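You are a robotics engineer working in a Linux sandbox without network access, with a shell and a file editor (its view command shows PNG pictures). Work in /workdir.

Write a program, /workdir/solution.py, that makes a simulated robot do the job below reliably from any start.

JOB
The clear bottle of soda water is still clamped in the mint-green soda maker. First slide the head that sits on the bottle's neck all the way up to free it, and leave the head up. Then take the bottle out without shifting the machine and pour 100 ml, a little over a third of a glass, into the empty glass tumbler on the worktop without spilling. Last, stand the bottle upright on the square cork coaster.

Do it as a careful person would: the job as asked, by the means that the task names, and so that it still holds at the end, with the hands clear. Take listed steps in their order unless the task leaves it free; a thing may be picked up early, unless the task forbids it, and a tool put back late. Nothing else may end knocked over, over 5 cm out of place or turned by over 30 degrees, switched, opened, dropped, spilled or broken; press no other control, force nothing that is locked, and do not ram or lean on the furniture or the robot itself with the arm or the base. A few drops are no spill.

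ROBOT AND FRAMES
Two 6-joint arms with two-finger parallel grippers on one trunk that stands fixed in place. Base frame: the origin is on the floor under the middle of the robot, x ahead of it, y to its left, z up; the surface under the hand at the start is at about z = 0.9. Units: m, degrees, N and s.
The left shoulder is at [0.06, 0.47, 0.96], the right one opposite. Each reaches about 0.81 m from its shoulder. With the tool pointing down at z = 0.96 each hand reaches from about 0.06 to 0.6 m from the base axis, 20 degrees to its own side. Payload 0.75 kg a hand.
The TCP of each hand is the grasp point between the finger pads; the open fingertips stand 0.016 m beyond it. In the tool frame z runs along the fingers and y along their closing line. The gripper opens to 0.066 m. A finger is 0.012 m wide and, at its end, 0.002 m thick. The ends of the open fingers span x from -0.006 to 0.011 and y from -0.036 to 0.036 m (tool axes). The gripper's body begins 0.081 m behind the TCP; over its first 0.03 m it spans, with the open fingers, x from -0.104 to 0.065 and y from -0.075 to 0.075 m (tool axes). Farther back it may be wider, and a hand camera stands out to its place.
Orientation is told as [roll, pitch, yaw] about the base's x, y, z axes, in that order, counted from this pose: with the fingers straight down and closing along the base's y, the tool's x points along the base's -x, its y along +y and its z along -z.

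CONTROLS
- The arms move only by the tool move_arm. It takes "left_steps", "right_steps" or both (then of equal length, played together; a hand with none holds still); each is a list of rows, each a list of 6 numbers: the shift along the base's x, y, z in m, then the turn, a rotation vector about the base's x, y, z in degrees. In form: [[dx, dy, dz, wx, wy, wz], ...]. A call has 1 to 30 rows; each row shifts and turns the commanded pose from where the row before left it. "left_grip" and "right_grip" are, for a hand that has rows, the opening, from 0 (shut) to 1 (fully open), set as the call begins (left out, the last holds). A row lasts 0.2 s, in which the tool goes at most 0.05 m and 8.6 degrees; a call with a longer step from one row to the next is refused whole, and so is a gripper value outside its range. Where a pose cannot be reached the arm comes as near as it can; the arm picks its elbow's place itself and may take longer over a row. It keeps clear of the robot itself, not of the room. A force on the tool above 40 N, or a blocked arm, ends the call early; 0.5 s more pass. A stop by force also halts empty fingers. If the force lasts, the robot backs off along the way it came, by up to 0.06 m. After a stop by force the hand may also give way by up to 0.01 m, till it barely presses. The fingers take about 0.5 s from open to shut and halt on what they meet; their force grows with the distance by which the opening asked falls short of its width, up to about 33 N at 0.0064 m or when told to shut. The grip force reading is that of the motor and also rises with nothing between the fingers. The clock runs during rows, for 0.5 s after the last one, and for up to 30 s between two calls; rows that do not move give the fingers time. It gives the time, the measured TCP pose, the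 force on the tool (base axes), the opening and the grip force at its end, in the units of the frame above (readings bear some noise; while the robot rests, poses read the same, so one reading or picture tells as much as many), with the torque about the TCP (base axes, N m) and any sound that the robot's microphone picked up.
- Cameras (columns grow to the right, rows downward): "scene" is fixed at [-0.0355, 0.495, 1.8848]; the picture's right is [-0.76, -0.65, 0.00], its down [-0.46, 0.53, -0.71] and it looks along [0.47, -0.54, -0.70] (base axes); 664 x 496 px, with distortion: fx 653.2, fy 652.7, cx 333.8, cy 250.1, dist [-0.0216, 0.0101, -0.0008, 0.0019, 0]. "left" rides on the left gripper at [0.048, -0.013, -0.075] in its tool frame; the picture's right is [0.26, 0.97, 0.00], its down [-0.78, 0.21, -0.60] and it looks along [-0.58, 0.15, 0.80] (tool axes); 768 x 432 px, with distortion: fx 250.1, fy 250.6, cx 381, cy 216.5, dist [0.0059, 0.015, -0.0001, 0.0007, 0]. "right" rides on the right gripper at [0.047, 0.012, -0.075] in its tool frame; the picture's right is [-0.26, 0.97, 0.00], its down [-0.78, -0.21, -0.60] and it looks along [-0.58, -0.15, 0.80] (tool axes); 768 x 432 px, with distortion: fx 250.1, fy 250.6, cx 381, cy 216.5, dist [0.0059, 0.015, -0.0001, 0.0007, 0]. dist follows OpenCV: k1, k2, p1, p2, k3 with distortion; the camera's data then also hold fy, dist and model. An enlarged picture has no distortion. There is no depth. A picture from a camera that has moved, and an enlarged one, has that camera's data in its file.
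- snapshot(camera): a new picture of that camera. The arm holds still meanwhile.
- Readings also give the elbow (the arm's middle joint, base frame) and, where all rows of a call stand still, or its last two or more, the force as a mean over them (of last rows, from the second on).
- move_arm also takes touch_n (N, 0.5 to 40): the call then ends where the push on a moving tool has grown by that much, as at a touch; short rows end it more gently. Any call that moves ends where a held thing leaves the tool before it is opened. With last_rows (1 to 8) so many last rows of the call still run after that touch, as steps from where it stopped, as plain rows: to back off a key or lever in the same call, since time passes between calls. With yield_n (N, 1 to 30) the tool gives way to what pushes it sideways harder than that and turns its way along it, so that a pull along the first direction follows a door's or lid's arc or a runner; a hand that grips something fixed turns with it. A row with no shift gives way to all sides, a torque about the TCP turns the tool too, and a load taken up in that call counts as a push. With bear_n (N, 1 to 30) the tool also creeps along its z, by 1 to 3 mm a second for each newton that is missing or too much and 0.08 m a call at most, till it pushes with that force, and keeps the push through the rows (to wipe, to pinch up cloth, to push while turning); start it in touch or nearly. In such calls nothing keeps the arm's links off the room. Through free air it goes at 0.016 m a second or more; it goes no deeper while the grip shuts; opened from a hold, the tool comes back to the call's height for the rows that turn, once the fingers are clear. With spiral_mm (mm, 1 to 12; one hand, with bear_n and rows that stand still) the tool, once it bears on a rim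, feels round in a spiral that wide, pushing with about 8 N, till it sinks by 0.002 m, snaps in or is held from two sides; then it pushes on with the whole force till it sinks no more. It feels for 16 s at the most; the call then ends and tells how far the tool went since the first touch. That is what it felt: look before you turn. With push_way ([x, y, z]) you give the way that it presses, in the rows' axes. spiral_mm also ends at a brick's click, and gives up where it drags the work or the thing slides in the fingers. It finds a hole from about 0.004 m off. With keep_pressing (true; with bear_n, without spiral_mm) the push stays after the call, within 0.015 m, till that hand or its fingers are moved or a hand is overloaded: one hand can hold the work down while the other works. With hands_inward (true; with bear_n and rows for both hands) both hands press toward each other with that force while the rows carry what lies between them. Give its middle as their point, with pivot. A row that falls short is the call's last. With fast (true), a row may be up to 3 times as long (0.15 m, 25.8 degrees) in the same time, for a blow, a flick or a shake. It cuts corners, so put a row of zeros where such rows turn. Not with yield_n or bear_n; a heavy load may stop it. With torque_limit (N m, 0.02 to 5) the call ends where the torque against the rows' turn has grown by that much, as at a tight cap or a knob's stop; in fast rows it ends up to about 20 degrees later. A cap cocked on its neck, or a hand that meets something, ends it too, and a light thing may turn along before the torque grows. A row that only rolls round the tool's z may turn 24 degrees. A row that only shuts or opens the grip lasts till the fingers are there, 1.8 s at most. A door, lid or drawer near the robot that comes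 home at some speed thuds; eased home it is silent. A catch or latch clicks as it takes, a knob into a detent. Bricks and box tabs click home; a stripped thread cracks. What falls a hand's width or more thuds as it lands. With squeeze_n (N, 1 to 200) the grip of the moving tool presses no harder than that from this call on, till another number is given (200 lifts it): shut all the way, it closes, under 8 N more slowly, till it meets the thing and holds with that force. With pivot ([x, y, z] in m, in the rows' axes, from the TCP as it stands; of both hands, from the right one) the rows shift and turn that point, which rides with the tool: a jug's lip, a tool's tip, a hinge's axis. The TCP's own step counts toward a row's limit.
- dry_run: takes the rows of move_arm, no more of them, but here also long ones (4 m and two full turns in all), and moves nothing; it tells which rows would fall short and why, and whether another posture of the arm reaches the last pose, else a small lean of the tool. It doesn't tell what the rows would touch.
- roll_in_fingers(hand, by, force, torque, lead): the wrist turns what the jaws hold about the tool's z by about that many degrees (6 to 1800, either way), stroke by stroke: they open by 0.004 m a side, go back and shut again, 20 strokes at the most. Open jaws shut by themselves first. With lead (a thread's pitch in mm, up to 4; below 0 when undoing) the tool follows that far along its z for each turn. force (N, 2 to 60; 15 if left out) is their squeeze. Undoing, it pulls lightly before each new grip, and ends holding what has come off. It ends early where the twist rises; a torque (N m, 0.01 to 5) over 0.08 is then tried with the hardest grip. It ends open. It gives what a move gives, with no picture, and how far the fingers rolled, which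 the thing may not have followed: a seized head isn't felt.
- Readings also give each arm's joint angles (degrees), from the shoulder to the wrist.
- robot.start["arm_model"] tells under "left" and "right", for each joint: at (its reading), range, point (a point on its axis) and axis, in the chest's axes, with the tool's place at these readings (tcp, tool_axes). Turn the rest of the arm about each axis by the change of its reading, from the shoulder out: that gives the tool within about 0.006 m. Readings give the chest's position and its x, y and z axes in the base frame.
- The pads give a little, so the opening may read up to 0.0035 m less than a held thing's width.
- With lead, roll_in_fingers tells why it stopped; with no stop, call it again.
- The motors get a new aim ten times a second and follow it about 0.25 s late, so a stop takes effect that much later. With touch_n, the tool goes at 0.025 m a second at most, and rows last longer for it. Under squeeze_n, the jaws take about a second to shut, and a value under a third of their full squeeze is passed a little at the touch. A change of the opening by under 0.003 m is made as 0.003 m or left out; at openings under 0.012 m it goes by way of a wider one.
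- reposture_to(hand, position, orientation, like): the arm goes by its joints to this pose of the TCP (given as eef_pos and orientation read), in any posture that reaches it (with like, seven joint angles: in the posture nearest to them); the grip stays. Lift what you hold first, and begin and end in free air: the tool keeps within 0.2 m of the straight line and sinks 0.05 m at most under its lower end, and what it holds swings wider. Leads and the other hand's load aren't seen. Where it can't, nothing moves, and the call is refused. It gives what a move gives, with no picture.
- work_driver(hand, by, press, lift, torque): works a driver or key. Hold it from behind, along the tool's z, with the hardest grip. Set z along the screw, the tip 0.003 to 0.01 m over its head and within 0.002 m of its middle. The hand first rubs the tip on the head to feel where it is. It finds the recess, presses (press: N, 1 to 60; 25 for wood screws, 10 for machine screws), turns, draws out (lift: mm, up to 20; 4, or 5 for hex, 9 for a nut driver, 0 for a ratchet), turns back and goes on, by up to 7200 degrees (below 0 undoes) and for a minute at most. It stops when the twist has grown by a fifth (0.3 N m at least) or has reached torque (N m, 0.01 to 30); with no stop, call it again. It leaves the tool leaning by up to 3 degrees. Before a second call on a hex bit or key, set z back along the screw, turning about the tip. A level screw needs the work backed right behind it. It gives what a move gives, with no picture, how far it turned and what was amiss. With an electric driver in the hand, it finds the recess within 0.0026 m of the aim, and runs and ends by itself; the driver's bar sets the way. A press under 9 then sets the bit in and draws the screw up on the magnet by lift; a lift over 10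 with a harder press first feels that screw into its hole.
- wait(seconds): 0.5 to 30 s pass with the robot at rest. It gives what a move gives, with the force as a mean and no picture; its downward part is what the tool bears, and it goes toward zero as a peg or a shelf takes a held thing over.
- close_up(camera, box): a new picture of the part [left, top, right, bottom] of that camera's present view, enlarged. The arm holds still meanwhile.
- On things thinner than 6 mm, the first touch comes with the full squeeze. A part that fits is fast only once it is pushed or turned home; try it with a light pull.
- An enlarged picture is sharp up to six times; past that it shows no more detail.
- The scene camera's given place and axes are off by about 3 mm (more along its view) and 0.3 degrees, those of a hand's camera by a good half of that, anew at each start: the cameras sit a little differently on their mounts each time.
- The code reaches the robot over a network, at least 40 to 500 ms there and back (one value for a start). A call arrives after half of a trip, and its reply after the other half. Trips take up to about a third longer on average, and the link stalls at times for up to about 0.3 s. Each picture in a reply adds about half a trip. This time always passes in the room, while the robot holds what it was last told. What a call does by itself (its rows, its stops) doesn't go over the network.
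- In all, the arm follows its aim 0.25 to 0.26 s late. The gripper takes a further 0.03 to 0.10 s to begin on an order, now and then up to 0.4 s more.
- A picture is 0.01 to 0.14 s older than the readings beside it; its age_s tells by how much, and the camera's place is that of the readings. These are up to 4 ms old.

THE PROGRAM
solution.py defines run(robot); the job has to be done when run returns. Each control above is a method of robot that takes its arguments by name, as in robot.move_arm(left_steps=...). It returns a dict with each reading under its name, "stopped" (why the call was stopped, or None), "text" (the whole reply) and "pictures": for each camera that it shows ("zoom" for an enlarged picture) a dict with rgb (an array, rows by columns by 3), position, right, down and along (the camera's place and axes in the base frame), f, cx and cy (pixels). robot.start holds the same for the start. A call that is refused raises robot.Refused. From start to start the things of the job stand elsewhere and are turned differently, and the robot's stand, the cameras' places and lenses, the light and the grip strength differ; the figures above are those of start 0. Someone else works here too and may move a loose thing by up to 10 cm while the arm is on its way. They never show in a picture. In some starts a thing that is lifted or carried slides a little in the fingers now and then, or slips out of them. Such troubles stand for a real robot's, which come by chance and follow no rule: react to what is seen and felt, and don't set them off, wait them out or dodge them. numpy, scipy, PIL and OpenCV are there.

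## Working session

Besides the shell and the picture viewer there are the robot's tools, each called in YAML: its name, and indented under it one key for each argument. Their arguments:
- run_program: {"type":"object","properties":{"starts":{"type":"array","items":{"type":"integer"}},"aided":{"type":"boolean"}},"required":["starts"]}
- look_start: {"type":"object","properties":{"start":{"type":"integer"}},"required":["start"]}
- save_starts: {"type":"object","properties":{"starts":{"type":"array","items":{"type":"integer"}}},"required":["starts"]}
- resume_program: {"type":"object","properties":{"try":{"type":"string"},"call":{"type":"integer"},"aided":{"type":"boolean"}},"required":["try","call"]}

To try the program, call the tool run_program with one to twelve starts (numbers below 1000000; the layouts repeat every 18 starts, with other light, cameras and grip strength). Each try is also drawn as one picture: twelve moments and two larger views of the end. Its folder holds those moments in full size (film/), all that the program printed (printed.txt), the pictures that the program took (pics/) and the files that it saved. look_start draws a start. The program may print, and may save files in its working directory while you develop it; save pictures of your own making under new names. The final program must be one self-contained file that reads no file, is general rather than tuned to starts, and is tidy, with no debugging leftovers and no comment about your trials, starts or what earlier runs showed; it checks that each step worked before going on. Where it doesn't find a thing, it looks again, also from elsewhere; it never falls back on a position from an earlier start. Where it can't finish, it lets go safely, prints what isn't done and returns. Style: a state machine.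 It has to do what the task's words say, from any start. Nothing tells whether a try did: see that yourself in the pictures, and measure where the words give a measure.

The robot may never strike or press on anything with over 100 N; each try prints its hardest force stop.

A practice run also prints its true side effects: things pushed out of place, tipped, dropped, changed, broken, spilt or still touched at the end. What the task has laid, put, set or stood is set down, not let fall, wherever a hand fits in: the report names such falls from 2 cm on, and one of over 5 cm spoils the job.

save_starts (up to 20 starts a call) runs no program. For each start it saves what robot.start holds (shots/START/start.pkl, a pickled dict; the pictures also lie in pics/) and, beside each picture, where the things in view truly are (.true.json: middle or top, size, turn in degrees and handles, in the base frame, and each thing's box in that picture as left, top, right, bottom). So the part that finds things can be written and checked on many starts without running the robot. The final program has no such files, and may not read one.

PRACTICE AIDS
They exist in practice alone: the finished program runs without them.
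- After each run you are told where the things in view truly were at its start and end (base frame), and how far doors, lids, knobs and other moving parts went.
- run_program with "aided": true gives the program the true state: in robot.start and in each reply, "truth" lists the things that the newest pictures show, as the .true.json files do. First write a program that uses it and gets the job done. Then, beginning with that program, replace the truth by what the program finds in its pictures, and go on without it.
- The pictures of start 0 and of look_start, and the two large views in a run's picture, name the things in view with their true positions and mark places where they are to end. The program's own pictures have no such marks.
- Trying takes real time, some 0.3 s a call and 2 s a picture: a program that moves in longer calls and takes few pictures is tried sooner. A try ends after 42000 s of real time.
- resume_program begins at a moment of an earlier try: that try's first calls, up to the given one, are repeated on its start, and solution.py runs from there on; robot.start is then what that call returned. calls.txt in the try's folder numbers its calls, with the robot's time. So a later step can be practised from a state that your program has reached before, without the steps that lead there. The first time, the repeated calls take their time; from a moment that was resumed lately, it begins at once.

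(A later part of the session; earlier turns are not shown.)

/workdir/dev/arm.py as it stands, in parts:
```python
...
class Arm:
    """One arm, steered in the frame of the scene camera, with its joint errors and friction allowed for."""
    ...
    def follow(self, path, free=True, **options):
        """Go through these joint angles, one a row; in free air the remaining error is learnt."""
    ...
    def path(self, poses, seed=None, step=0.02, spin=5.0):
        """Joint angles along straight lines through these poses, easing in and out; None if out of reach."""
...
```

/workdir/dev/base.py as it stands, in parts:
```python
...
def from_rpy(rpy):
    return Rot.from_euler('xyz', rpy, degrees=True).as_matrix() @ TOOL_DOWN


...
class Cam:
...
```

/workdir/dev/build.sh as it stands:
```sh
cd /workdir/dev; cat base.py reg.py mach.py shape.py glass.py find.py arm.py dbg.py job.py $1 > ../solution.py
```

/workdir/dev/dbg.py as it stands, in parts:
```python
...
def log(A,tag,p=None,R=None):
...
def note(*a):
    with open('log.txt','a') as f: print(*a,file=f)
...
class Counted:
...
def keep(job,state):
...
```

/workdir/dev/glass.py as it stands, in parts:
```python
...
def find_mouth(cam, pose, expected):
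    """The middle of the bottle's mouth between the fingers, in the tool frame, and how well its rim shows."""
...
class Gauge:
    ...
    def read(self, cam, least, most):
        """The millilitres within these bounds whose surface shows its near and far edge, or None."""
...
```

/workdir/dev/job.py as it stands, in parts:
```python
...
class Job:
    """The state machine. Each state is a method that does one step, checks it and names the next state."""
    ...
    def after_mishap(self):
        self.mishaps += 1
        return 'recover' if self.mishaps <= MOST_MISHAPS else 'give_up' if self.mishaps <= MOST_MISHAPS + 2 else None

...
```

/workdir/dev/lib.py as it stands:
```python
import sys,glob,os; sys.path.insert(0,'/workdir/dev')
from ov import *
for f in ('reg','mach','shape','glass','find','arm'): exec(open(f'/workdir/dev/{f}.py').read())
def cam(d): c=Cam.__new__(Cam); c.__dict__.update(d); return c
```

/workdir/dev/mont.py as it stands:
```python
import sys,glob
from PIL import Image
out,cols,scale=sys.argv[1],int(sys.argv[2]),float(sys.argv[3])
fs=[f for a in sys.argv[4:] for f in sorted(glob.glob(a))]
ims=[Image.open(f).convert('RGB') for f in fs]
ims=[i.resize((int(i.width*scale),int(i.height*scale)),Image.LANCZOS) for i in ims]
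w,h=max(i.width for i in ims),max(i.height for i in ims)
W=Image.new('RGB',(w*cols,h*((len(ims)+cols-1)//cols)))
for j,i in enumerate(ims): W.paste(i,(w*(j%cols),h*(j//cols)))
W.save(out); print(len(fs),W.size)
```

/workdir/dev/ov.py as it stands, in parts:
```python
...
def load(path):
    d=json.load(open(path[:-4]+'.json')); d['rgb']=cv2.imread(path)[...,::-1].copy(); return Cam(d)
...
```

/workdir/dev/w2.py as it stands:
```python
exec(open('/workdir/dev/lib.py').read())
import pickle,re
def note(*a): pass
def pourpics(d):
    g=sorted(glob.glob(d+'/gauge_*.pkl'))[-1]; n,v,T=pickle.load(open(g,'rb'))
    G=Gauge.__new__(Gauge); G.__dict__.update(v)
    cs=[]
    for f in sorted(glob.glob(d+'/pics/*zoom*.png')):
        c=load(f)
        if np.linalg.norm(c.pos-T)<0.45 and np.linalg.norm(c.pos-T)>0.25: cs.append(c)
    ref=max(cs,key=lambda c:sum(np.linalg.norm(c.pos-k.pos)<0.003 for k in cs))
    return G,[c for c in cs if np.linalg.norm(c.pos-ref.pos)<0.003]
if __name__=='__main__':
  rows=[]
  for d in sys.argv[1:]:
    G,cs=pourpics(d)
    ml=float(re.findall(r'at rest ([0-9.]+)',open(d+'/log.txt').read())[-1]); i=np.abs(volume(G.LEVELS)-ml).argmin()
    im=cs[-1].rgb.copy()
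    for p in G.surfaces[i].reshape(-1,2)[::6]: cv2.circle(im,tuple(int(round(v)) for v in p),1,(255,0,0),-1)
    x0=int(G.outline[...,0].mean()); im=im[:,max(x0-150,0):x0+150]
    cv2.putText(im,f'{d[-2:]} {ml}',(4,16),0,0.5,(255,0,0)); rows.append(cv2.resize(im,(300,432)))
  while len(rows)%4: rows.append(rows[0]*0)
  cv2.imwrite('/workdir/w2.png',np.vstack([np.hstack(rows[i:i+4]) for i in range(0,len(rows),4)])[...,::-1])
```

View /tmp/g.png

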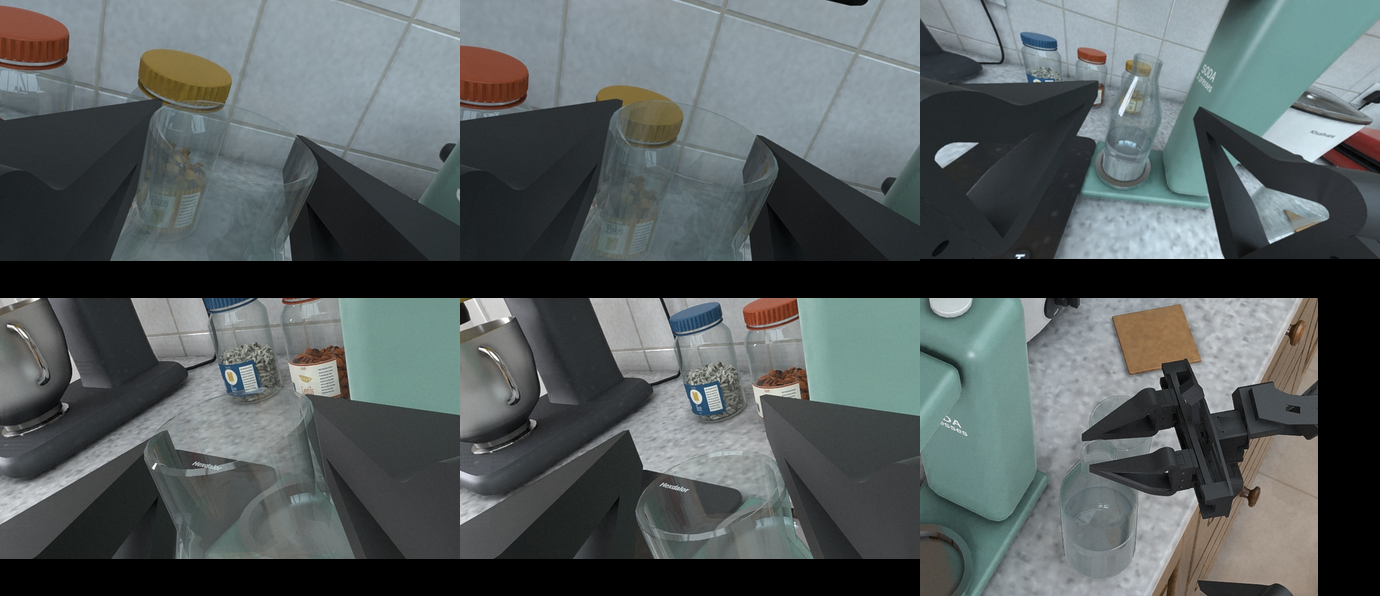

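```bash
cd /workdir; cat runs/031_start2008/pics/114_zoom.json | head -c 900; echo; cat dev/ov.py; cat > dev/y1.py <<'E'
# mouth finder on hand zooms of final-build runs (nominal camera mount)
exec(open('/workdir/dev/lib.py').read())
import json
MOUNT={'left':([0.048,-0.013,-0.075],),'right':([0.047,0.012,-0.075],)}
def toolcam(d,path):
    """zoom camera expressed in the tool frame, from the run's start pictures"""
    z=load(path); best=None
    for side in ('left','right'):
        c0=load(f'{d}/pics/000_{side}.png')
        yield side,z,c0
def zooms(d):
    for f in sorted(glob.glob(d+'/pics/*_zoom.png')):
        j=json.load(open(f[:-4]+'.json'))
        if j['position'][2]<1.3: yield f,j
if __name__=='__main__':
    for d in sys.argv[1:]:
        for f,j in zooms(d): print(f[-12:],np.round(j['position'],3),round(j['f']),np.round(j['along'],2),round(j['cx']),round(j['cy']))
E
python3 dev/y1.py runs/031_start2008 | head; cat dev/x3.py
```

```text
{"position": [0.3746, 0.0848, 1.1454], "right": [0.5882, -0.7657, -0.2602], "down": [-0.6053, -0.2036, -0.7695], "along": [0.5362, 0.6101, -0.5832], "f": 708.2, "cx": 401.1, "cy": 361.2, "age_s": 0.034}
import sys,json,pickle
sys.path.insert(0,'/workdir/dev')
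from base import *
np.set_printoptions(suppress=True,precision=4,linewidth=160)
def load(path):
    d=json.load(open(path[:-4]+'.json')); d['rgb']=cv2.imread(path)[...,::-1].copy(); return Cam(d)
def poly(img,cam,P,col=(255,0,0),closed=True,s=1):
    uv=cam.project(P); cv2.polylines(img,[np.round(((uv+0.5)*s-0.5)*16).astype(np.int32)],closed,col,1,cv2.LINE_AA,4)
def circ(c,r,n=48):
    a=np.linspace(0,2*np.pi,n,endpoint=False); return np.asarray(c)+r*np.c_[np.cos(a),np.sin(a),0*a]
def save(path,img): cv2.imwrite(path,img[...,::-1])
086_zoom.png [0.489 0.289 1.142] 716 [ 0.81 -0.14 -0.58] 357 353
088_zoom.png [0.489 0.289 1.166] 716 [ 0.81 -0.14 -0.57] 357 353
094_zoom.png [0.352 0.187 1.144] 716 [ 0.77 -0.26 -0.58] 357 353
112_zoom.png [0.375 0.085 1.123] 708 [ 0.53  0.61 -0.59] 401 361
114_zoom.png [0.375 0.085 1.145] 708 [ 0.54  0.61 -0.58] 401 361
src=open('/workdir/dev/w2.py').read().split("if __name__")[0]; exec(src)
def shifts(cs):
    c0=cs[0]; P=c0.pos+c0.R[2]*0.28; out=[]
    for c in cs[1:]:
        a,b=[cv2.GaussianBlur(x.rgb.mean(2).astype(np.float32),(0,0),1.5) for x in (c0,c)]
        h=a.shape[0]//2; w=a.shape[1]
        (dx,dy),r=cv2.phaseCorrelate(a[h:],b[h:],cv2.createHanningWindow((w,a.shape[0]-h),cv2.CV_32F))
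        e=c.project(P)-c0.project(P)
        out.append('%.1f,%.1f(%.1f,%.1f)'%(dx,dy,*e))
    return ' '.join(out)
cs=[load(f'runs/027_start5/pics/{n}_zoom.png') for n in (129,132,134,136,138,141,143)]
print(shifts(cs)); print([c.pos.round(4) for c in cs])
cv2.imwrite('w1.png',np.hstack([c.rgb[:,170:500] for c in (cs[0],cs[1],cs[3],cs[-1])])[...,::-1])
```

save_starts:
  starts: [2000,2001,2002,2003,2004,2005,2006,2007,2008,2009,2010,2011,19,27,29,32]

```text
shots/2000: start.pkl, pics/000_scene.true.json, pics/000_right.true.json, pics/000_left.true.json
shots/2001: start.pkl, pics/000_scene.true.json, pics/000_right.true.json, pics/000_left.true.json
shots/2002: start.pkl, pics/000_scene.true.json, pics/000_right.true.json, pics/000_left.true.json
shots/2003: start.pkl, pics/000_scene.true.json, pics/000_right.true.json, pics/000_left.true.json
shots/2004: start.pkl, pics/000_scene.true.json, pics/000_right.true.json, pics/000_left.true.json
shots/2005: start.pkl, pics/000_scene.true.json, pics/000_right.true.json, pics/000_left.true.json
shots/2006: start.pkl, pics/000_scene.true.json, pics/000_right.true.json, pics/000_left.true.json
shots/2007: start.pkl, pics/000_scene.true.json, pics/000_right.true.json, pics/000_left.true.json
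shots/2008: start.pkl, pics/000_scene.true.json, pics/000_right.true.json, pics/000_left.true.json
shots/2009: start.pkl, pics/000_scene.true.json, pics/000_right.true.json, pics/000_left.true.json
shots/2010: start.pkl, pics/000_scene.true.json, pics/000_right.true.json, pics/000_left.true.json
shots/2011: start.pkl, pics/000_scene.true.json, pics/000_right.true.json, pics/000_left.true.json
shots/19: start.pkl, pics/000_scene.true.json, pics/000_right.true.json, pics/000_left.true.json
shots/27: start.pkl, pics/000_scene.true.json, pics/000_right.true.json, pics/000_left.true.json
shots/29: start.pkl, pics/000_scene.true.json, pics/000_right.true.json, pics/000_left.true.json
shots/32: start.pkl, pics/000_scene.true.json, pics/000_right.true.json, pics/000_left.true.json
```

```bash
cd /workdir; cat > dev/y1.py <<'E'
# hand zooms of the mouth, as cameras in the tool frame (nominal mount)
exec(open('/workdir/dev/lib.py').read())
import json,re
def mounts(s):
    st=pickle.load(open(f'/workdir/shots/{s}/start.pkl','rb')); M={}
    for side in ('left','right'):
        p,R=np.array(st[side+'_eef_pos']),from_rpy(st[side+'_orientation']); c=Cam(st['pictures'][side])
        M[side]=((c.pos-p)@R,c.R@R)
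    return M
def mouthpics(d):
    s=int(d.split('start')[-1]); M=mounts(s); out=[]
    for f in sorted(glob.glob(d+'/pics/*_zoom.png')):
        j=json.load(open(f[:-4]+'.json'))
        if j['position'][2]>1.3: continue
        if not (640<j['f']<790 and j['cy']>300): continue
        c=load(f)
        side='left' if c.R[0][2]>0 else 'right'
        world=c.pos.copy(); c.pos,c.R=M[side]; out.append((f,side,c,world))
    return out
ID=(np.zeros(3),np.eye(3))
if __name__=='__main__':
    D=[]
    for d in sys.argv[1:]:
        if not os.path.isdir(d): continue
        line=[]
        for f,side,c,w in mouthpics(d):
            m,q=find_mouth(c,ID,np.array([0.013,0,0.005*(side=='right')]))
            D.append((f,side,vars(c),w,m,q)); line.append('%s%s(%.0f,%.0f,%.0f)%.2f'%(side[0],f[-12:-9],*m*1000,q))
        print(d[-9:],' '.join(line),flush=True)
    pickle.dump(D,open('/workdir/dev/mouths.pkl','wb'))
E
python3 dev/y1.py runs/031_start* runs/030_start*
```

```text
start2000 l084(12,1,-1)0.46 l087(11,1,1)0.46 l114(11,0,2)0.38 l140(11,1,-1)0.46 l142(11,1,-1)0.39 l155(12,-1,-5)0.41
start2001 l084(12,-0,-2)0.40 l086(12,-1,-1)0.39
start2002 l072(11,0,1)0.62 l075(11,-0,0)0.42 l081(11,-0,-0)0.47 r100(13,2,4)0.45 r102(12,2,6)0.40 r106(12,2,6)0.55 l112(14,2,-1)0.13 l114(13,-0,3)0.13 l116(14,5,-1)0.13 l118(14,2,-1)0.12 l121(14,1,-1)0.14 l123(15,1,-2)0.13 l125(16,-4,2)0.12 l127(14,4,-2)0.15 l130(13,-0,3)0.14 l132(14,5,-1)0.14 l134(14,5,-0)0.15 l136(14,5,-1)0.14 l138(15,4,-2)0.14 r146(26,-4,9)0.40
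start2003 l072(12,-3,1)0.45 l074(12,-3,1)0.42 l081(12,-3,1)0.56 r103(10,-2,6)0.48 r105(10,-2,6)0.46 r109(10,-1,6)0.55 l116(6,-3,1)0.11 l118(7,-2,-1)0.11 l120(6,-2,-1)0.10 l123(6,-3,0)0.10 l125(7,-3,-1)0.10 l127(7,0,0)0.11 l129(21,-3,-2)0.13 l132(7,0,-0)0.11 l134(20,-3,-2)0.15 l136(17,-4,2)0.10 l138(19,-3,1)0.12 l140(19,-3,1)0.11 l142(19,-3,1)0.10 l145(7,0,-1)0.10 r153(10,-1,4)0.48
start2004 l082(12,3,0)0.52 l085(12,2,-0)0.57 l092(12,2,0)0.50 r114(11,-0,10)0.35 r116(12,0,6)0.31 r120(12,0,6)0.46 l126(16,-3,2)0.11 l128(15,-3,2)0.11 l130(15,-3,2)0.11 l132(15,-3,1)0.10 l135(15,-3,2)0.11 l137(15,-3,1)0.11 l139(4,-2,0)0.07 l141(20,-3,-1)0.11 l143(15,-3,1)0.12 l146(17,-1,-1)0.09 l148(17,-1,-1)0.09 l150(17,-1,-0)0.10 r163(12,0,6)0.46
start2005 l085(12,-2,2)0.35 l087(13,-2,1)0.45 l095(11,-1,-0)0.51 r117(16,-1,1)0.29 r119(15,-0,2)0.32 r123(15,-0,1)0.50 l129(5,-0,-0)0.08 l131(15,-1,0)0.08 l133(14,0,-0)0.10 l135(13,-0,3)0.07 l138(17,-3,-6)0.10 l140(16,-2,-0)0.09 l142(15,-1,-1)0.13 l144(19,-2,2)0.20 l146(20,-4,0)0.17 l149(6,3,-0)0.10 l151(13,2,5)0.12 l153(17,-1,0)0.11 r161(16,1,-2)0.41
start2006 l086(14,-1,0)0.41 l088(14,-1,1)0.44 l094(14,-1,1)0.50 r113(12,-2,5)0.34 r138(14,-2,5)0.28 r141(14,-2,5)0.34 r150(14,-2,1)0.38 l155(6,2,1)0.11 l158(5,1,2)0.12 l160(6,1,-1)0.11 l162(6,1,-0)0.12 l164(6,1,-1)0.12 l166(6,1,-1)0.12 l169(18,-2,3)0.12 l171(6,1,-1)0.11 l173(5,1,3)0.11 l175(6,1,-1)0.10 l177(6,1,-1)0.11 l179(20,-1,-2)0.10 l181(6,1,0)0.10 l184(6,1,1)0.11 r198(22,-2,9)0.31
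start2007 l075(10,1,2)0.48 l085(8,1,3)0.51 l092(12,1,3)0.48 l094(11,1,4)0.41 l100(12,1,1)0.48 r119(10,1,5)0.40 r121(10,0,5)0.38 r131(10,0,5)0.46 l137(3,-3,1)0.10 l139(3,-3,0)0.11 l141(5,-2,-2)0.10 l143(5,-2,-2)0.09 l146(4,-2,2)0.10 l148(5,0,-1)0.09 l150(3,-3,0)0.09 l152(19,-3,1)0.12 l154(4,-2,1)0.10 l157(16,-1,1)0.10 l159(5,-0,2)0.09 l161(4,-2,1)0.10 r175(11,1,2)0.32
start2008 l086(12,0,0)0.49 l088(12,0,1)0.56 l094(11,0,1)0.61 r112(13,0,1)0.37 r114(-1,1,0)0.37
start2009 l092(12,0,2)0.46 l094(12,0,2)0.54 l103(12,0,2)0.53 r126(12,-1,7)0.44 r128(12,-1,7)0.40 r132(12,-1,8)0.47 l138(7,1,-0)0.09 l140(22,-2,2)0.09 l142(21,-1,3)0.08 l144(24,-2,-2)0.11 l147(21,-1,4)0.10 l149(21,-1,4)0.10 l151(7,-0,0)0.07 l153(23,-1,-1)0.14 l155(22,-2,1)0.08 l158(19,-2,-1)0.11 l160(22,-2,2)0.13 l162(19,-2,-1)0.12 l164(22,-2,2)0.11 r172(13,-1,5)0.44
start2010 l077(12,1,3)0.50 l080(10,0,3)0.31 l087(12,-0,-1)0.41 r105(13,-1,6)0.44 r107(13,-1,5)0.40 r110(13,-1,5)0.57 l117(17,-2,2)0.10 l119(4,-2,2)0.09 l121(5,-3,-1)0.08 l123(15,-4,3)0.09 l126(17,-3,-1)0.10 l128(18,-3,-3)0.08 l130(17,-3,-1)0.08 l132(4,-2,2)0.07 l135(17,-3,-1)0.13 l137(18,-3,-2)0.12 l139(17,-3,-1)0.10 l141(4,-2,2)0.09 r149(13,-1,5)0.45
start2011 l077(13,-2,0)0.42 l080(13,-2,-0)0.41 l086(13,-2,0)0.50 r107(14,-2,6)0.33 r109(15,-2,6)0.37 r113(15,-2,6)0.53 l119(17,3,1)0.11 l121(5,-3,-0)0.09 l123(4,-4,0)0.09 l125(5,-3,0)0.09 l128(15,-4,2)0.11 l130(15,-4,3)0.09 l132(15,-4,3)0.12 l134(6,-3,-1)0.10 l136(17,2,-2)0.11 l139(17,2,-1)0.11 l141(16,-4,2)0.13 l143(16,-4,1)0.11 r157(15,-2,5)0.38
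30_start0 l071(15,-1,2)0.47 l093(16,-2,-1)0.48 l102(16,-2,-0)0.44 l104(16,-3,-0)0.44 l110(12,-1,-1)0.42 r132(15,0,6)0.34 r135(15,0,5)0.36 r138(14,0,7)0.49 l144(20,4,3)0.12 l146(20,2,-1)0.12 l149(8,-4,-1)0.09 l151(19,-2,1)0.09 l153(7,-4,1)0.09 l155(8,-5,-1)0.09 l157(7,-4,1)0.09 l160(8,-3,4)0.09 l162(18,-5,0)0.11 l164(8,-1,1)0.09 l166(8,-4,-0)0.08 l168(20,-0,1)0.10 r183(14,0,7)0.37
0_start17 l074(9,1,2)0.56 l076(9,1,2)0.53 l082(9,0,-2)0.46 r100(10,-2,5)0.45 r102(10,-2,4)0.42 r113(11,-2,3)0.57 l119(5,-4,-2)0.07 l121(16,3,-0)0.09 l123(5,2,5)0.07 l125(2,-4,3)0.06 l128(6,1,-1)0.07 l130(6,2,-0)0.06 l132(17,-0,-1)0.07 l134(4,-4,-1)0.07 l137(13,-3,5)0.07 l139(4,-4,-0)0.07 l141(16,-1,3)0.08 l143(15,-3,3)0.08 l145(17,1,-0)0.09 r159(12,-1,2)0.41
0_start19 l084(10,-0,3)0.44 l092(12,0,2)0.48 l094(11,0,3)0.49 l105(13,-0,1)0.52 r126(11,1,7)0.29 r128(10,1,8)0.40 r131(10,1,8)0.29 l137(24,-0,2)0.11 l139(25,-1,-1)0.11 l142(25,-2,-1)0.14 l144(25,-2,-1)0.14 l146(25,-2,-1)0.13 l148(25,-1,1)0.10 l151(24,-0,4)0.12 l153(22,-3,-2)0.15 l155(26,-2,-1)0.17 l157(24,2,5)0.10 l159(25,0,0)0.14 l162(25,-1,1)0.12 r172(10,2,8)0.41
0_start27 l071(16,-0,-1)0.49 l073(16,-0,-1)0.43 l085(16,-0,-2)0.46 r104(14,-0,2)0.42 r106(14,-0,2)0.36 r110(14,0,1)0.51 l116(8,-4,-0)0.10 l118(9,-4,-2)0.09 l120(8,-4,-1)0.10 l122(8,-2,-1)0.08 l125(7,-4,1)0.09 l127(8,-4,0)0.10 l129(8,-4,-1)0.10 l131(8,-4,-1)0.09 l133(9,-4,-2)0.10 l136(8,-4,-1)0.09 l138(8,-4,-0)0.10 l140(8,-4,-1)0.10 r154(13,-1,5)0.42
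0_start29 l088(14,-1,3)0.28 l093(10,-1,2)0.46 l101(13,-1,2)0.35 l103(12,-1,2)0.48 l109(12,-1,2)0.49 r131(10,-1,4)0.38 r136(12,-1,5)0.37 r138(12,-1,4)0.43 r141(14,-1,2)0.41 l147(7,-2,-2)0.09 l149(5,-3,0)0.08 l152(6,0,1)0.08 l154(4,-4,2)0.07 l156(20,-4,4)0.09 l158(20,-4,4)0.11 l160(20,-3,4)0.08 l163(21,-2,3)0.10 l165(4,1,-0)0.07 l167(22,-3,2)0.09 l169(21,-4,2)0.11 l171(21,-4,3)0.15 l173(22,-3,3)0.11 l175(19,-4,6)0.10 r183(24,3,6)0.42
0_start32 l079(9,1,2)0.49 l086(12,1,2)0.34 l089(12,1,2)0.49 l095(13,0,-0)0.45 r117(11,-0,6)0.34 r120(11,0,5)0.38 r124(11,0,5)0.42 l130(24,-0,-4)0.14 l132(22,-1,-1)0.10 l134(24,0,-4)0.09 l136(22,2,2)0.09 l139(9,-2,0)0.07 l141(8,-2,2)0.09 l143(9,-2,-1)0.08 l145(21,0,3)0.09 l147(10,-4,-1)0.09 l150(22,2,2)0.12 l152(24,0,-3)0.13 l154(19,-4,1)0.10 r162(13,2,1)0.40
30_start5 l070(10,0,4)0.40 l090(11,-0,5)0.41 l092(12,-0,3)0.32 l101(4,-0,2)0.53 r123(13,1,7)0.28 r125(13,-0,6)0.33 r129(13,1,8)0.34 l135(20,4,-0)0.13 l137(7,-1,-3)0.10 l139(5,-1,1)0.11 l141(5,-1,2)0.10 l144(4,-2,1)0.10 l146(5,-2,0)0.11 l148(5,-2,0)0.10 l150(19,-3,2)0.12 l153(6,-1,-1)0.09 l155(5,-2,1)0.11 l157(5,1,2)0.11 l159(4,-2,3)0.11 l161(6,1,0)0.11 r170(11,1,9)0.33
30_start7 l089(5,-2,7)0.36 l097(9,-0,6)0.22 l102(5,-2,8)0.32 l125(6,-0,8)0.25 l147(3,-2,9)0.37 l153(10,-2,9)0.24 l162(5,-1,10)0.31 l181(12,-0,1)0.44 l183(12,-1,1)0.53 l193(13,-0,1)0.53 r215(11,-1,5)0.41 r217(11,-1,5)0.42 r221(10,-1,2)0.55 l226(15,-0,4)0.11 l229(16,-3,3)0.11 l231(15,-0,5)0.11 l233(17,-3,-1)0.10 l235(15,-0,4)0.11 l237(15,-0,3)0.12 l239(17,-3,-1)0.10 l242(19,-4,2)0.10 l244(17,-3,-1)0.10 l246(25,-3,7)0.10 l248(15,1,4)0.12 l250(20,-4,2)0.11 l252(16,2,-0)0.11 r260(10,-0,1)0.42
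```

```bash
cd /workdir; cat > dev/e8.py <<'E'
STOP='park'
_go=Arm.go
def go(self,*poses,step=0.02,spin=5.0,within=None,**o):
    if step!=0.0125: return _go(self,*poses,step=step,spin=spin,within=within,**o)
    path=self.path(poses,step=0.006)
    for i in range(0,len(path),2):
        self.follow(path[i:i+2],free=False); log(self,'draw %d'%i)
Arm.go=go
def run(robot):
    job,state=Job(Counted(robot)),'survey'
    while state is not None and state!=STOP and job.mishaps<3:
        keep(job,state)
        try:
            state = getattr(job, state)()
        except (Halt, robot.Refused) as mishap:
            print(f'{state}: {mishap}'[:90]); note('!!',state,mishap); log(job.left,'L'); log(job.right,'R')
            state = job.after_mishap()
    keep(job,'end')
E
sh dev/build.sh e8.py; python3 dev/mont.py /tmp/g.png 3 0.6 runs/031_start2000/pics/087_zoom.png runs/031_start2000/pics/105_left.png runs/031_start2000/pics/106_zoom.png runs/031_start2000/pics/131_left.png runs/031_start2000/pics/132_zoom.png runs/031_start2000/film/11*.png
```

```text
6 (1380, 596)
```

run_program:
  starts: [2000,2001,17,5]
  aided: true

```text
start 2000: the program ran to its end; ended at 161 s after 100 calls; force stops 1, the hardest at 40 N; side effects: soda bottle is still touched; picture: runs/033_start2000/film.png
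truly, at the start (base frame, m): soda maker head middle [0.511, 0.25, 1.139], slid to 0.055 (shut 0.0, open 0.055); soda bottle middle [0.511, 0.265, 1.01], turned 90.0 degrees; tumbler middle [0.428, 0.03, 0.95], turned -2.0 degrees; cork coaster middle [0.389, -0.271, 0.902], turned 58.0 degrees; kitchen scale tare button middle [0.374, 0.355, 0.919], slid to -0.0 (shut 0.0, open 0.002); kitchen scale middle [0.46, 0.41, 0.909], turned -90.0 degrees; sandwich press switch middle [0.529, -0.66, 0.928], turned to -7.0 degrees (shut -7.0, open 7.0); sandwich press plate middle [0.643, -0.55, 0.993], turned to -0.0 degrees (shut 0.0, open 100.0); soda gas button middle [0.511, 0.15, 1.234], slid to -0.0 (shut 0.0, open 0.003); soda maker middle [0.511, 0.215, 1.065], turned -180.0 degrees; stand mixer beater middle [0.55, 0.8, 1.031], turned to 0.0 degrees (shut 0.0, open 180.0); mixer bowl middle [0.55, 0.782, 1.016], turned -90.0 degrees; sandwich press middle [0.666, -0.55, 0.934], turned -90.0 degrees
truly, at the end (base frame, m): soda maker head middle [0.511, 0.252, 1.194], slid to 0.0 (shut 0.0, open 0.055); soda bottle middle [0.373, 0.278, 1.028], turned 91.0 degrees; tumbler middle [0.428, 0.03, 0.95], turned -2.0 degrees; cork coaster middle [0.389, -0.271, 0.902], turned 58.0 degrees; soda maker middle [0.511, 0.217, 1.065], turned -179.0 degrees; kitchen scale tare button middle [0.375, 0.356, 0.919], slid to -0.0 (shut 0.0, open 0.002); soda gas button middle [0.512, 0.152, 1.234], slid to -0.0 (shut 0.0, open 0.003); kitchen scale middle [0.46, 0.412, 0.909], turned -89.0 degrees; lid middle [0.75, 0.27, 1.034], turned -90.0 degrees; napkin drawer middle [0.498, 0.19, 0.749], slid to 0.0 (shut 0.0, open 0.35); lid middle [0.75, 0.39, 1.034], turned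 -90.0 degrees; flakes jar middle [0.75, 0.27, 0.969], turned -90.0 degrees; lentils jar middle [0.75, 0.39, 0.969], turned -90.0 degrees; slow cooker lid middle [0.673, -0.1, 1.105], turned -90.0 degrees; slow cooker heat dial middle [0.543, -0.1, 0.952], turned to 210.0 degrees (shut 210.0, open 0.0); lid middle [0.75, 0.51, 1.034], turned -90.0 degrees
truly, parts that move: soda maker head slides from 0 (shut) to 55 (open) mm: 55 at the start, -0 to 55 on the way, 0 at the end; kitchen scale tare button slides from 0 (shut) to 2 (open) mm: -0 at the start, -0 to -0 on the way, -0 at the end; sandwich press switch turns from -7 (shut) to 7 (open) degrees: -7 at the start, -7 to -7 on the way, -7 at the end; sandwich press plate turns from 0 (shut) to 100 (open) degrees: -0 at the start, -0 to -0 on the way, -0 at the end; soda gas button slides from 0 (shut) to 3 (open) mm: -0 at the start, -0 to -0 on the way, -0 at the end; stand mixer beater turns from 0 (shut) to 180 (open) degrees: 0 at the start, 0 to 0 on the way, 0 at the end; slow cooker heat dial turns from 210 (shut) to 0 (open) degrees: 210 at the start, 210 to 210 on the way, 210 at the end; napkin drawer slides from 0 (shut) to 350 (open) mm: 0 at the start, 0 to 0 on the way, 0 at the end
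check_head: the right arm was stopped: stopped in row 8 (right hand): the force on the too

start 2001: the program ran to its end; ended at 168 s after 84 calls; force stops 0; side effects: soda bottle is still touched; picture: runs/033_start2001/film.png
truly, at the start (base frame, m): soda maker head middle [0.561, 0.25, 1.139], slid to 0.055 (shut 0.0, open 0.055); soda bottle middle [0.561, 0.265, 1.01], turned 90.0 degrees; tumbler middle [0.494, 0.017, 0.95], turned -110.0 degrees; cork coaster middle [0.467, -0.098, 0.902], turned -108.0 degrees; kitchen scale tare button middle [0.424, 0.355, 0.919], slid to -0.0 (shut 0.0, open 0.002); kitchen scale middle [0.51, 0.41, 0.909], turned -90.0 degrees; sandwich press switch middle [0.579, -0.66, 0.928], turned to -7.0 degrees (shut -7.0, open 7.0); soda gas button middle [0.561, 0.15, 1.234], slid to -0.0 (shut 0.0, open 0.003); soda maker middle [0.561, 0.215, 1.065], turned -180.0 degrees; sandwich press plate middle [0.693, -0.55, 0.993], turned to -0.0 degrees (shut 0.0, open 100.0)
truly, at the end (base frame, m): soda maker head middle [0.562, 0.252, 1.194], slid to 0.0 (shut 0.0, open 0.055); soda bottle middle [0.428, 0.27, 1.03], turned 89.0 degrees; tumbler middle [0.494, 0.017, 0.95], turned -110.0 degrees; cork coaster middle [0.467, -0.098, 0.902], turned -108.0 degrees; soda maker middle [0.562, 0.216, 1.065], turned -180.0 degrees; soda gas button middle [0.562, 0.151, 1.234], slid to -0.0 (shut 0.0, open 0.003); kitchen scale tare button middle [0.424, 0.356, 0.919], slid to -0.0 (shut 0.0, open 0.002); kitchen scale middle [0.51, 0.411, 0.909], turned -90.0 degrees; lid middle [0.8, 0.27, 1.034], turned -90.0 degrees; napkin drawer middle [0.548, 0.19, 0.749], slid to 0.0 (shut 0.0, open 0.35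); lid middle [0.8, 0.39, 1.034], turned -90.0 degrees; flakes jar middle [0.8, 0.27, 0.969], turned -90.0 degrees; lentils jar middle [0.8, 0.39, 0.969], turned -90.0 degrees; slow cooker heat dial middle [0.593, -0.1, 0.952], turned to 210.0 degrees (shut 210.0, open 0.0); lid middle [0.8, 0.51, 1.034], turned -90.0 degrees
truly, parts that move: soda maker head slides from 0 (shut) to 55 (open) mm: 55 at the start, -0 to 55 on the way, 0 at the end; kitchen scale tare button slides from 0 (shut) to 2 (open) mm: -0 at the start, -0 to -0 on the way, -0 at the end; sandwich press switch turns from -7 (shut) to 7 (open) degrees: -7 at the start, -7 to -7 on the way, -7 at the end; soda gas button slides from 0 (shut) to 3 (open) mm: -0 at the start, -0 to -0 on the way, -0 at the end; sandwich press plate turns from 0 (shut) to 100 (open) degrees: -0 at the start, -0 to -0 on the way, -0 at the end; slow cooker heat dial turns from 210 (shut) to 0 (open) degrees: 210 at the start, 210 to 210 on the way, 210 at the end; napkin drawer slides from 0 (shut) to 350 (open) mm: 0 at the start, 0 to 0 on the way, 0 at the end

start 17: the program ran to its end; ended at 138 s after 67 calls; force stops 0; side effects: soda bottle is still touched; picture: runs/033_start17/film.png
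truly, at the start (base frame, m): soda maker head middle [0.511, 0.15, 1.139], slid to 0.055 (shut 0.0, open 0.055); soda bottle middle [0.511, 0.165, 1.01], turned 90.0 degrees; tumbler middle [0.444, -0.067, 0.95], turned -105.0 degrees; cork coaster middle [0.385, -0.319, 0.902], turned -139.0 degrees; kitchen scale tare button middle [0.374, 0.255, 0.919], slid to -0.0 (shut 0.0, open 0.002); kitchen scale middle [0.46, 0.31, 0.909], turned -90.0 degrees; stand mixer beater middle [0.55, 0.7, 1.031], turned to 0.0 degrees (shut 0.0, open 180.0); mixer bowl middle [0.55, 0.682, 1.016], turned -90.0 degrees; stand mixer head middle [0.631, 0.7, 1.186], turned to -0.0 degrees (shut 0.0, open 50.0); slow cooker heat dial middle [0.543, -0.2, 0.952], turned to 210.0 degrees (shut 210.0, open 0.0); sandwich press plate middle [0.643, -0.65, 0.993], turned to -0.0 degrees (shut 0.0, open 100.0)
truly, at the end (base frame, m): soda maker head middle [0.511, 0.151, 1.194], slid to 0.0001 (shut 0.0, open 0.055); soda bottle middle [0.381, 0.196, 1.034], turned 92.0 degrees; tumbler middle [0.444, -0.067, 0.95], turned -105.0 degrees; cork coaster middle [0.385, -0.319, 0.902], turned -139.0 degrees; soda maker middle [0.512, 0.116, 1.065], turned -180.0 degrees; kitchen scale tare button middle [0.374, 0.255, 0.919], slid to -0.0 (shut 0.0, open 0.002); soda gas button middle [0.512, 0.051, 1.234], slid to -0.0 (shut 0.0, open 0.003); kitchen scale middle [0.46, 0.311, 0.909], turned -90.0 degrees; slow cooker heat dial middle [0.543, -0.2, 0.952], turned to 210.0 degrees (shut 210.0, open 0.0); lid middle [0.75, 0.17, 1.034], turned -90.0 degrees; slow cooker lid middle [0.673, -0.2, 1.105], turned -90.0 degrees; lid middle [0.75, 0.29, 1.034], turned -90.0 degrees; napkin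 drawer middle [0.498, 0.09, 0.749], slid to 0.0 (shut 0.0, open 0.35); flakes jar middle [0.75, 0.17, 0.969], turned -90.0 degrees; lentils jar middle [0.75, 0.29, 0.969], turned -90.0 degrees; slow cooker middle [0.673, -0.2, 0.99], turned -90.0 degrees
truly, parts that move: soda maker head slides from 0 (shut) to 55 (open) mm: 55 at the start, -0 to 55 on the way, 0.1 at the end; kitchen scale tare button slides from 0 (shut) to 2 (open) mm: -0 at the start, -0 to -0 on the way, -0 at the end; stand mixer beater turns from 0 (shut) to 180 (open) degrees: 0 at the start, 0 to 0 on the way, 0 at the end; stand mixer head turns from 0 (shut) to 50 (open) degrees: -0 at the start, -0 to -0 on the way, -0 at the end; slow cooker heat dial turns from 210 (shut) to 0 (open) degrees: 210 at the start, 210 to 210 on the way, 210 at the end; sandwich press plate turns from 0 (shut) to 100 (open) degrees: -0 at the start, -0 to -0 on the way, -0 at the end; soda gas button slides from 0 (shut) to 3 (open) mm: -0 at the start, -0 to -0 on the way, -0 at the end; napkin drawer slides from 0 (shut) to 350 (open) mm: 0 at the start, 0 to 0 on the way, 0 at the end

start 5: the program ran to its end; ended at 193 s after 92 calls; force stops 0; side effects: soda bottle is still touched; picture: runs/033_start5/film.png
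truly, at the start (base frame, m): soda maker head middle [0.511, 0.15, 1.139], slid to 0.055 (shut 0.0, open 0.055); soda bottle middle [0.511, 0.165, 1.01], turned 90.0 degrees; tumbler middle [0.38, 0.014, 0.95], turned 108.0 degrees; cork coaster middle [0.355, -0.21, 0.902], turned 174.0 degrees; kitchen scale tare button middle [0.374, 0.255, 0.919], slid to -0.0 (shut 0.0, open 0.002); kitchen scale middle [0.46, 0.31, 0.909], turned -90.0 degrees; stand mixer beater middle [0.55, 0.7, 1.031], turned to 0.0 degrees (shut 0.0, open 180.0); mixer bowl middle [0.55, 0.682, 1.016], turned -90.0 degrees; stand mixer head middle [0.631, 0.7, 1.186], turned to -0.0 degrees (shut 0.0, open 50.0); slow cooker heat dial middle [0.543, -0.2, 0.952], turned to 210.0 degrees (shut 210.0, open 0.0); sandwich press plate middle [0.643, -0.65, 0.993], turned to -0.0 degrees (shut 0.0, open 100.0); sandwich press switch middle [0.529, -0.76, 0.928], turned to -7.0 degrees (shut -7.0, open 7.0)
truly, at the end (base frame, m): soda maker head middle [0.512, 0.151, 1.194], slid to 0.0001 (shut 0.0, open 0.055); soda bottle middle [0.384, 0.203, 1.041], turned 92.0 degrees; tumbler middle [0.38, 0.014, 0.95], turned 108.0 degrees; cork coaster middle [0.355, -0.21, 0.902], turned 174.0 degrees; soda maker middle [0.512, 0.116, 1.065], turned -180.0 degrees; kitchen scale tare button middle [0.374, 0.256, 0.919], slid to -0.0 (shut 0.0, open 0.002); soda gas button middle [0.512, 0.051, 1.234], slid to -0.0 (shut 0.0, open 0.003); kitchen scale middle [0.46, 0.311, 0.909], turned -90.0 degrees; slow cooker heat dial middle [0.543, -0.2, 0.952], turned to 210.0 degrees (shut 210.0, open 0.0); lid middle [0.75, 0.17, 1.034], turned -90.0 degrees; lid middle [0.75, 0.29, 1.034], turned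 -90.0 degrees; slow cooker lid middle [0.673, -0.2, 1.105], turned -90.0 degrees; flakes jar middle [0.75, 0.17, 0.969], turned -90.0 degrees; lentils jar middle [0.75, 0.29, 0.969], turned -90.0 degrees; lid middle [0.75, 0.41, 1.034], turned -90.0 degrees; slow cooker middle [0.673, -0.2, 0.99], turned -90.0 degrees
truly, parts that move: soda maker head slides from 0 (shut) to 55 (open) mm: 55 at the start, 0 to 55 on the way, 0.1 at the end; kitchen scale tare button slides from 0 (shut) to 2 (open) mm: -0 at the start, -0 to -0 on the way, -0 at the end; stand mixer beater turns from 0 (shut) to 180 (open) degrees: 0 at the start, 0 to 0 on the way, 0 at the end; stand mixer head turns from 0 (shut) to 50 (open) degrees: -0 at the start, -0 to -0 on the way, -0 at the end; slow cooker heat dial turns from 210 (shut) to 0 (open) degrees: 210 at the start, 210 to 210 on the way, 210 at the end; sandwich press plate turns from 0 (shut) to 100 (open) degrees: -0 at the start, -0 to -0 on the way, -0 at the end; sandwich press switch turns from -7 (shut) to 7 (open) degrees: -7 at the start, -7 to -7 on the way, -7 at the end; soda gas button slides from 0 (shut) to 3 (open) mm: -0 at the start, -0 to -0 on the way, -0 at the end
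take_out: the left arm was stopped: stopped in row 7 (left hand): the held thing left the
```

```bash
cd /workdir; cp dev/sol_031.py solution.py; for s in 2000 2001 17 5; do echo "#### $s"; sed -n '/== take_out/,$p' runs/033_start$s/log.txt | grep -v '^travel\|^R:\|^machine\|^seat\|^at neck' | sed -e 's/ q=\[[^]]*\]//; s/ F=\[[^]]*\]//; s/ head=[^]]*\]//; s/ T=\[[^]]*\]//; s/ err=\[[^]]*\]//; s/ rot=\[[^]]*\]//; s/  */ /g' | cut -c1-110 | awk '!/^draw/ || (n++%2==0)'; done; grep -n -B12 -A3 '!! check_head' runs/033_start2000/log.txt | sed -e 's/ head=.*//; s/  */ /g' | cut -c1-170
```

```text
#### 2000
== take_out call 56 wall 188
shut: t=129.7 p=[0.5129 0.2728 1.0955] gap=0.0312 B=[0.511, 0.268, 1.011] tilt=0
mouth [9.1 1.6 1.4] 0.47 [ 9.5 1.9 -0.2] 0.0312
shut: t=135.9 p=[0.5126 0.2722 1.0938] gap=0.0312 B=[0.51, 0.267, 1.011] tilt=0
mouth [10.8 1.8 1.5] 0.45 [11.2 1.2 0.1] 0.0312
shut: t=144.8 p=[0.5128 0.2723 1.092 ] gap=0.0312 B=[0.51, 0.268, 1.011] tilt=0
mouth [12.2 1.4 1.1] 0.51 [13. 1.2 -0.2] 0.0312
lift: t=147.7 p=[0.5105 0.272 1.1147] gap=0.0312 B=[0.508, 0.267, 1.033] tilt=0
mouth [11.9 1.5 1. ] 0.51 [12.2 1.2 -0.2] 0.0312
draw 0: t=149.2 p=[0.5046 0.2721 1.1132] gap=0.0312 B=[0.502, 0.267, 1.032] tilt=0
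draw 4: t=151.2 p=[0.4825 0.2733 1.1125] gap=0.0312 B=[0.479, 0.268, 1.031] tilt=0
draw 8: t=153.2 p=[0.4603 0.2744 1.1113] gap=0.0312 B=[0.458, 0.269, 1.03] tilt=0
draw 12: t=155.1 p=[0.4375 0.2762 1.1117] gap=0.0312 B=[0.435, 0.271, 1.03] tilt=0
draw 16: t=157.1 p=[0.4154 0.2786 1.1119] gap=0.0312 B=[0.412, 0.274, 1.03] tilt=0
draw 20: t=159.1 p=[0.3931 0.2809 1.1104] gap=0.0312 B=[0.39, 0.277, 1.028] tilt=0
draw 24: t=161.0 p=[0.3758 0.2821 1.1098] gap=0.0312 B=[0.373, 0.277, 1.028] tilt=0
out: t=161.0 p=[0.3758 0.2821 1.1098] gap=0.0312 B=[0.373, 0.277, 1.028] tilt=0
== end call 100 wall 278
#### 2001
== take_out call 60 wall 224
shut: t=149.9 p=[0.5675 0.2651 1.0902] gap=0.0316 B=[0.562, 0.266, 1.011] tilt=0
mouth [13.2 1.6 -0.1] 0.32 [14.8 -0. -1.5] 0.0316
lift: t=152.9 p=[0.569 0.267 1.1123] gap=0.0316 B=[0.563, 0.266, 1.032] tilt=1
mouth [13.3 0.8 -2.3] 0.36 [13.2 -0. -1.5] 0.0316
draw 0: t=154.8 p=[0.5627 0.2675 1.1146] gap=0.0316 B=[0.558, 0.267, 1.035] tilt=1
draw 4: t=156.9 p=[0.5406 0.2685 1.1141] gap=0.0308 B=[0.535, 0.268, 1.031] tilt=1
draw 8: t=159.1 p=[0.5173 0.2687 1.116 ] gap=0.0308 B=[0.511, 0.268, 1.033] tilt=1
draw 12: t=161.2 p=[0.4959 0.2692 1.1145] gap=0.0308 B=[0.49, 0.269, 1.031] tilt=1
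draw 16: t=163.3 p=[0.4727 0.2695 1.1141] gap=0.0308 B=[0.467, 0.269, 1.031] tilt=1
draw 20: t=165.4 p=[0.4489 0.2703 1.1133] gap=0.0308 B=[0.444, 0.27, 1.03] tilt=1
draw 24: t=167.5 p=[0.4342 0.2708 1.1135] gap=0.0308 B=[0.429, 0.27, 1.03] tilt=1
out: t=167.5 p=[0.4342 0.2708 1.1135] gap=0.0308 B=[0.429, 0.27, 1.03] tilt=1
== end call 84 wall 296
#### 17
== take_out call 43 wall 176
shut: t=119.9 p=[0.5127 0.1623 1.0921] gap=0.0307 B=[0.511, 0.165, 1.011] tilt=0
mouth [12.7 1.3 0.9] 0.56 [12.9 -0. -1.6] 0.0307
lift: t=123.1 p=[0.514 0.1637 1.1148] gap=0.0304 B=[0.512, 0.165, 1.032] tilt=1
mouth [14.4 1.7 -4. ] 0.41 [12.7 -0. -1.6] 0.0304
draw 0: t=125.1 p=[0.5098 0.1651 1.1147] gap=0.0304 B=[0.508, 0.166, 1.032] tilt=1
draw 4: t=127.3 p=[0.4876 0.1705 1.1158] gap=0.0304 B=[0.487, 0.172, 1.033] tilt=1
draw 8: t=129.5 p=[0.4639 0.1748 1.1153] gap=0.0304 B=[0.462, 0.176, 1.033] tilt=1
draw 12: t=131.7 p=[0.4433 0.1805 1.116 ] gap=0.0304 B=[0.442, 0.182, 1.033] tilt=1
draw 16: t=133.9 p=[0.4204 0.1864 1.1158] gap=0.0304 B=[0.419, 0.188, 1.033] tilt=1
draw 20: t=136.1 p=[0.3984 0.1922 1.1154] gap=0.0304 B=[0.397, 0.193, 1.032] tilt=1
draw 24: t=138.3 p=[0.3826 0.1956 1.1161] gap=0.0304 B=[0.381, 0.196, 1.034] tilt=1
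out: t=138.3 p=[0.3826 0.1956 1.1161] gap=0.0304 B=[0.381, 0.196, 1.034] tilt=1
== end call 67 wall 247
#### 5
== take_out call 45 wall 189
shut: t=130.2 p=[0.5169 0.1653 1.0915] gap=0.0313 B=[0.512, 0.166, 1.011] tilt=0
mouth [11. 0.8 2.6] 0.48 [13.5 0.2 -0.9] 0.0313
shut: t=136.4 p=[0.5154 0.1647 1.089 ] gap=0.0322 B=[0.512, 0.165, 1.011] tilt=1
mouth [13.6 0.8 4.2] 0.41 [16. -1. 0.3] 0.0322
!! take_out the left arm was stopped: stopped in row 7 (left hand): the held thing left the tool; the commande
L: t=140.0 p=[0.5129 0.1637 1.1213] gap=0.0 B=[0.511, 0.165, 1.01] tilt=0
== recover call 59 wall 251
== take_out call 65 wall 270
shut: t=172.4 p=[0.5176 0.1675 1.0897] gap=0.031 B=[0.511, 0.167, 1.011] tilt=1
mouth [13. 0.8 1.4] 0.4 [15.3 2.3 -1. ] 0.031
lift: t=175.9 p=[0.5196 0.1693 1.1191] gap=0.0302 B=[0.513, 0.168, 1.039] tilt=2
mouth [10.7 1.5 -0.3] 0.39 [13. 2.3 -1. ] 0.0302
draw 0: t=178.2 p=[0.5172 0.1737 1.1195] gap=0.0302 B=[0.51, 0.172, 1.038] tilt=2
draw 4: t=180.7 p=[0.4961 0.18 1.121 ] gap=0.0302 B=[0.49, 0.178, 1.04] tilt=2
draw 8: t=183.1 p=[0.4744 0.1862 1.1202] gap=0.0302 B=[0.468, 0.184, 1.04] tilt=2
draw 12: t=185.7 p=[0.4522 0.1895 1.1201] gap=0.0302 B=[0.445, 0.188, 1.04] tilt=2
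draw 16: t=188.3 p=[0.4291 0.1952 1.1209] gap=0.0302 B=[0.422, 0.193, 1.04] tilt=2
draw 20: t=190.8 p=[0.4078 0.2006 1.1213] gap=0.0302 B=[0.401, 0.199, 1.041] tilt=2
draw 24: t=193.3 p=[0.3911 0.2045 1.1216] gap=0.0302 B=[0.384, 0.203, 1.041] tilt=2
out: t=193.3 p=[0.3911 0.2045 1.1216] gap=0.0302 B=[0.384, 0.203, 1.041] tilt=2
== end call 92 wall 337
11-rise 6.0 finger -0.6: t=81.3 p=[0.5004 0.213 1.1536] q=[ 41. -2. 114. -126. 39. -138.] gap=0.0661 F=[ 1. -3. -14.]
12-rise 12.0 finger 2.2: t=83.1 p=[0.4998 0.213 1.1562] q=[ 41. -2. 115. -126. 40. -137.] gap=0.0661 F=[ -1. 0. -17.]
13-rise 26.0 finger 13.7: t=85.3 p=[0.4989 0.2133 1.1665] q=[ 41. -2. 115. -130. 42. -134.] gap=0.0661 F=[ -1. -0. -18.]
14-rise 40.0 finger 28.8: t=87.5 p=[0.4969 0.2139 1.1802] q=[ 41. -2. 115. -134. 45. -132.] gap=0.0661 F=[ 1. -1. -17.]
15-rise 54.0 finger 41.1: t=89.7 p=[0.4943 0.2147 1.1912] q=[ 41. -2. 115. -137. 48. -130.] gap=0.0661 F=[ 3. -2. -18.]
16-rise 61.3 finger 49.7: t=91.5 p=[0.4923 0.2156 1.1988] q=[ 41. -2. 115. -139. 50. -128.] gap=0.0661 F=[ -0. -1. -18.]
17-rise 63.2 finger 52.0: t=92.2 p=[0.492 0.2155 1.2009] q=[ 41. -2. 115. -140. 50. -128.] gap=0.0661 F=[ 2. -4. -16.]
18-rise 64.5 finger 52.2: t=93.0 p=[0.4919 0.2153 1.201 ] q=[ 41. -2. 115. -140. 50. -128.] gap=0.0661 F=[ 2. -2. -18.]
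19-rise 65.8 finger 51.7: t=93.8 p=[0.4915 0.2152 1.2005] q=[ 41. -2. 115. -140. 50. -128.] gap=0.0661 F=[ 1. 1. -17.]
20-rise 67.1 finger 52.0: t=94.6 p=[0.4915 0.2154 1.2007] q=[ 41. -2. 115. -140. 50. -128.] gap=0.0661 F=[ 1. 2. -20.]
21-== check_head call 46 wall 162
22-back: t=99.8 p=[0.4065 0.2342 1.1682] q=[ 51. -12. 133. -134. 62. -130.] gap=0.0661 F=[ 11. -10. -1.]
23:!! check_head the right arm was stopped: stopped in row 8 (right hand): the force on the tool passed its limit at 40 N (the readings are from after the stop); the comm
24-L: t=102.3 p=[0.4065 0.2342 1.1682] q=[ 51. -12. 133. -134. 62. -130.] gap=0.0661 F=[-0. 2. -0.]
25-R: t=102.3 p=[0.4742 0.1152 1.2405] q=[ 54. 40. 27. 2. 30. 164.] gap=0.0 F=[6. 8. 6.]
26-== recover call 50 wall 177
```

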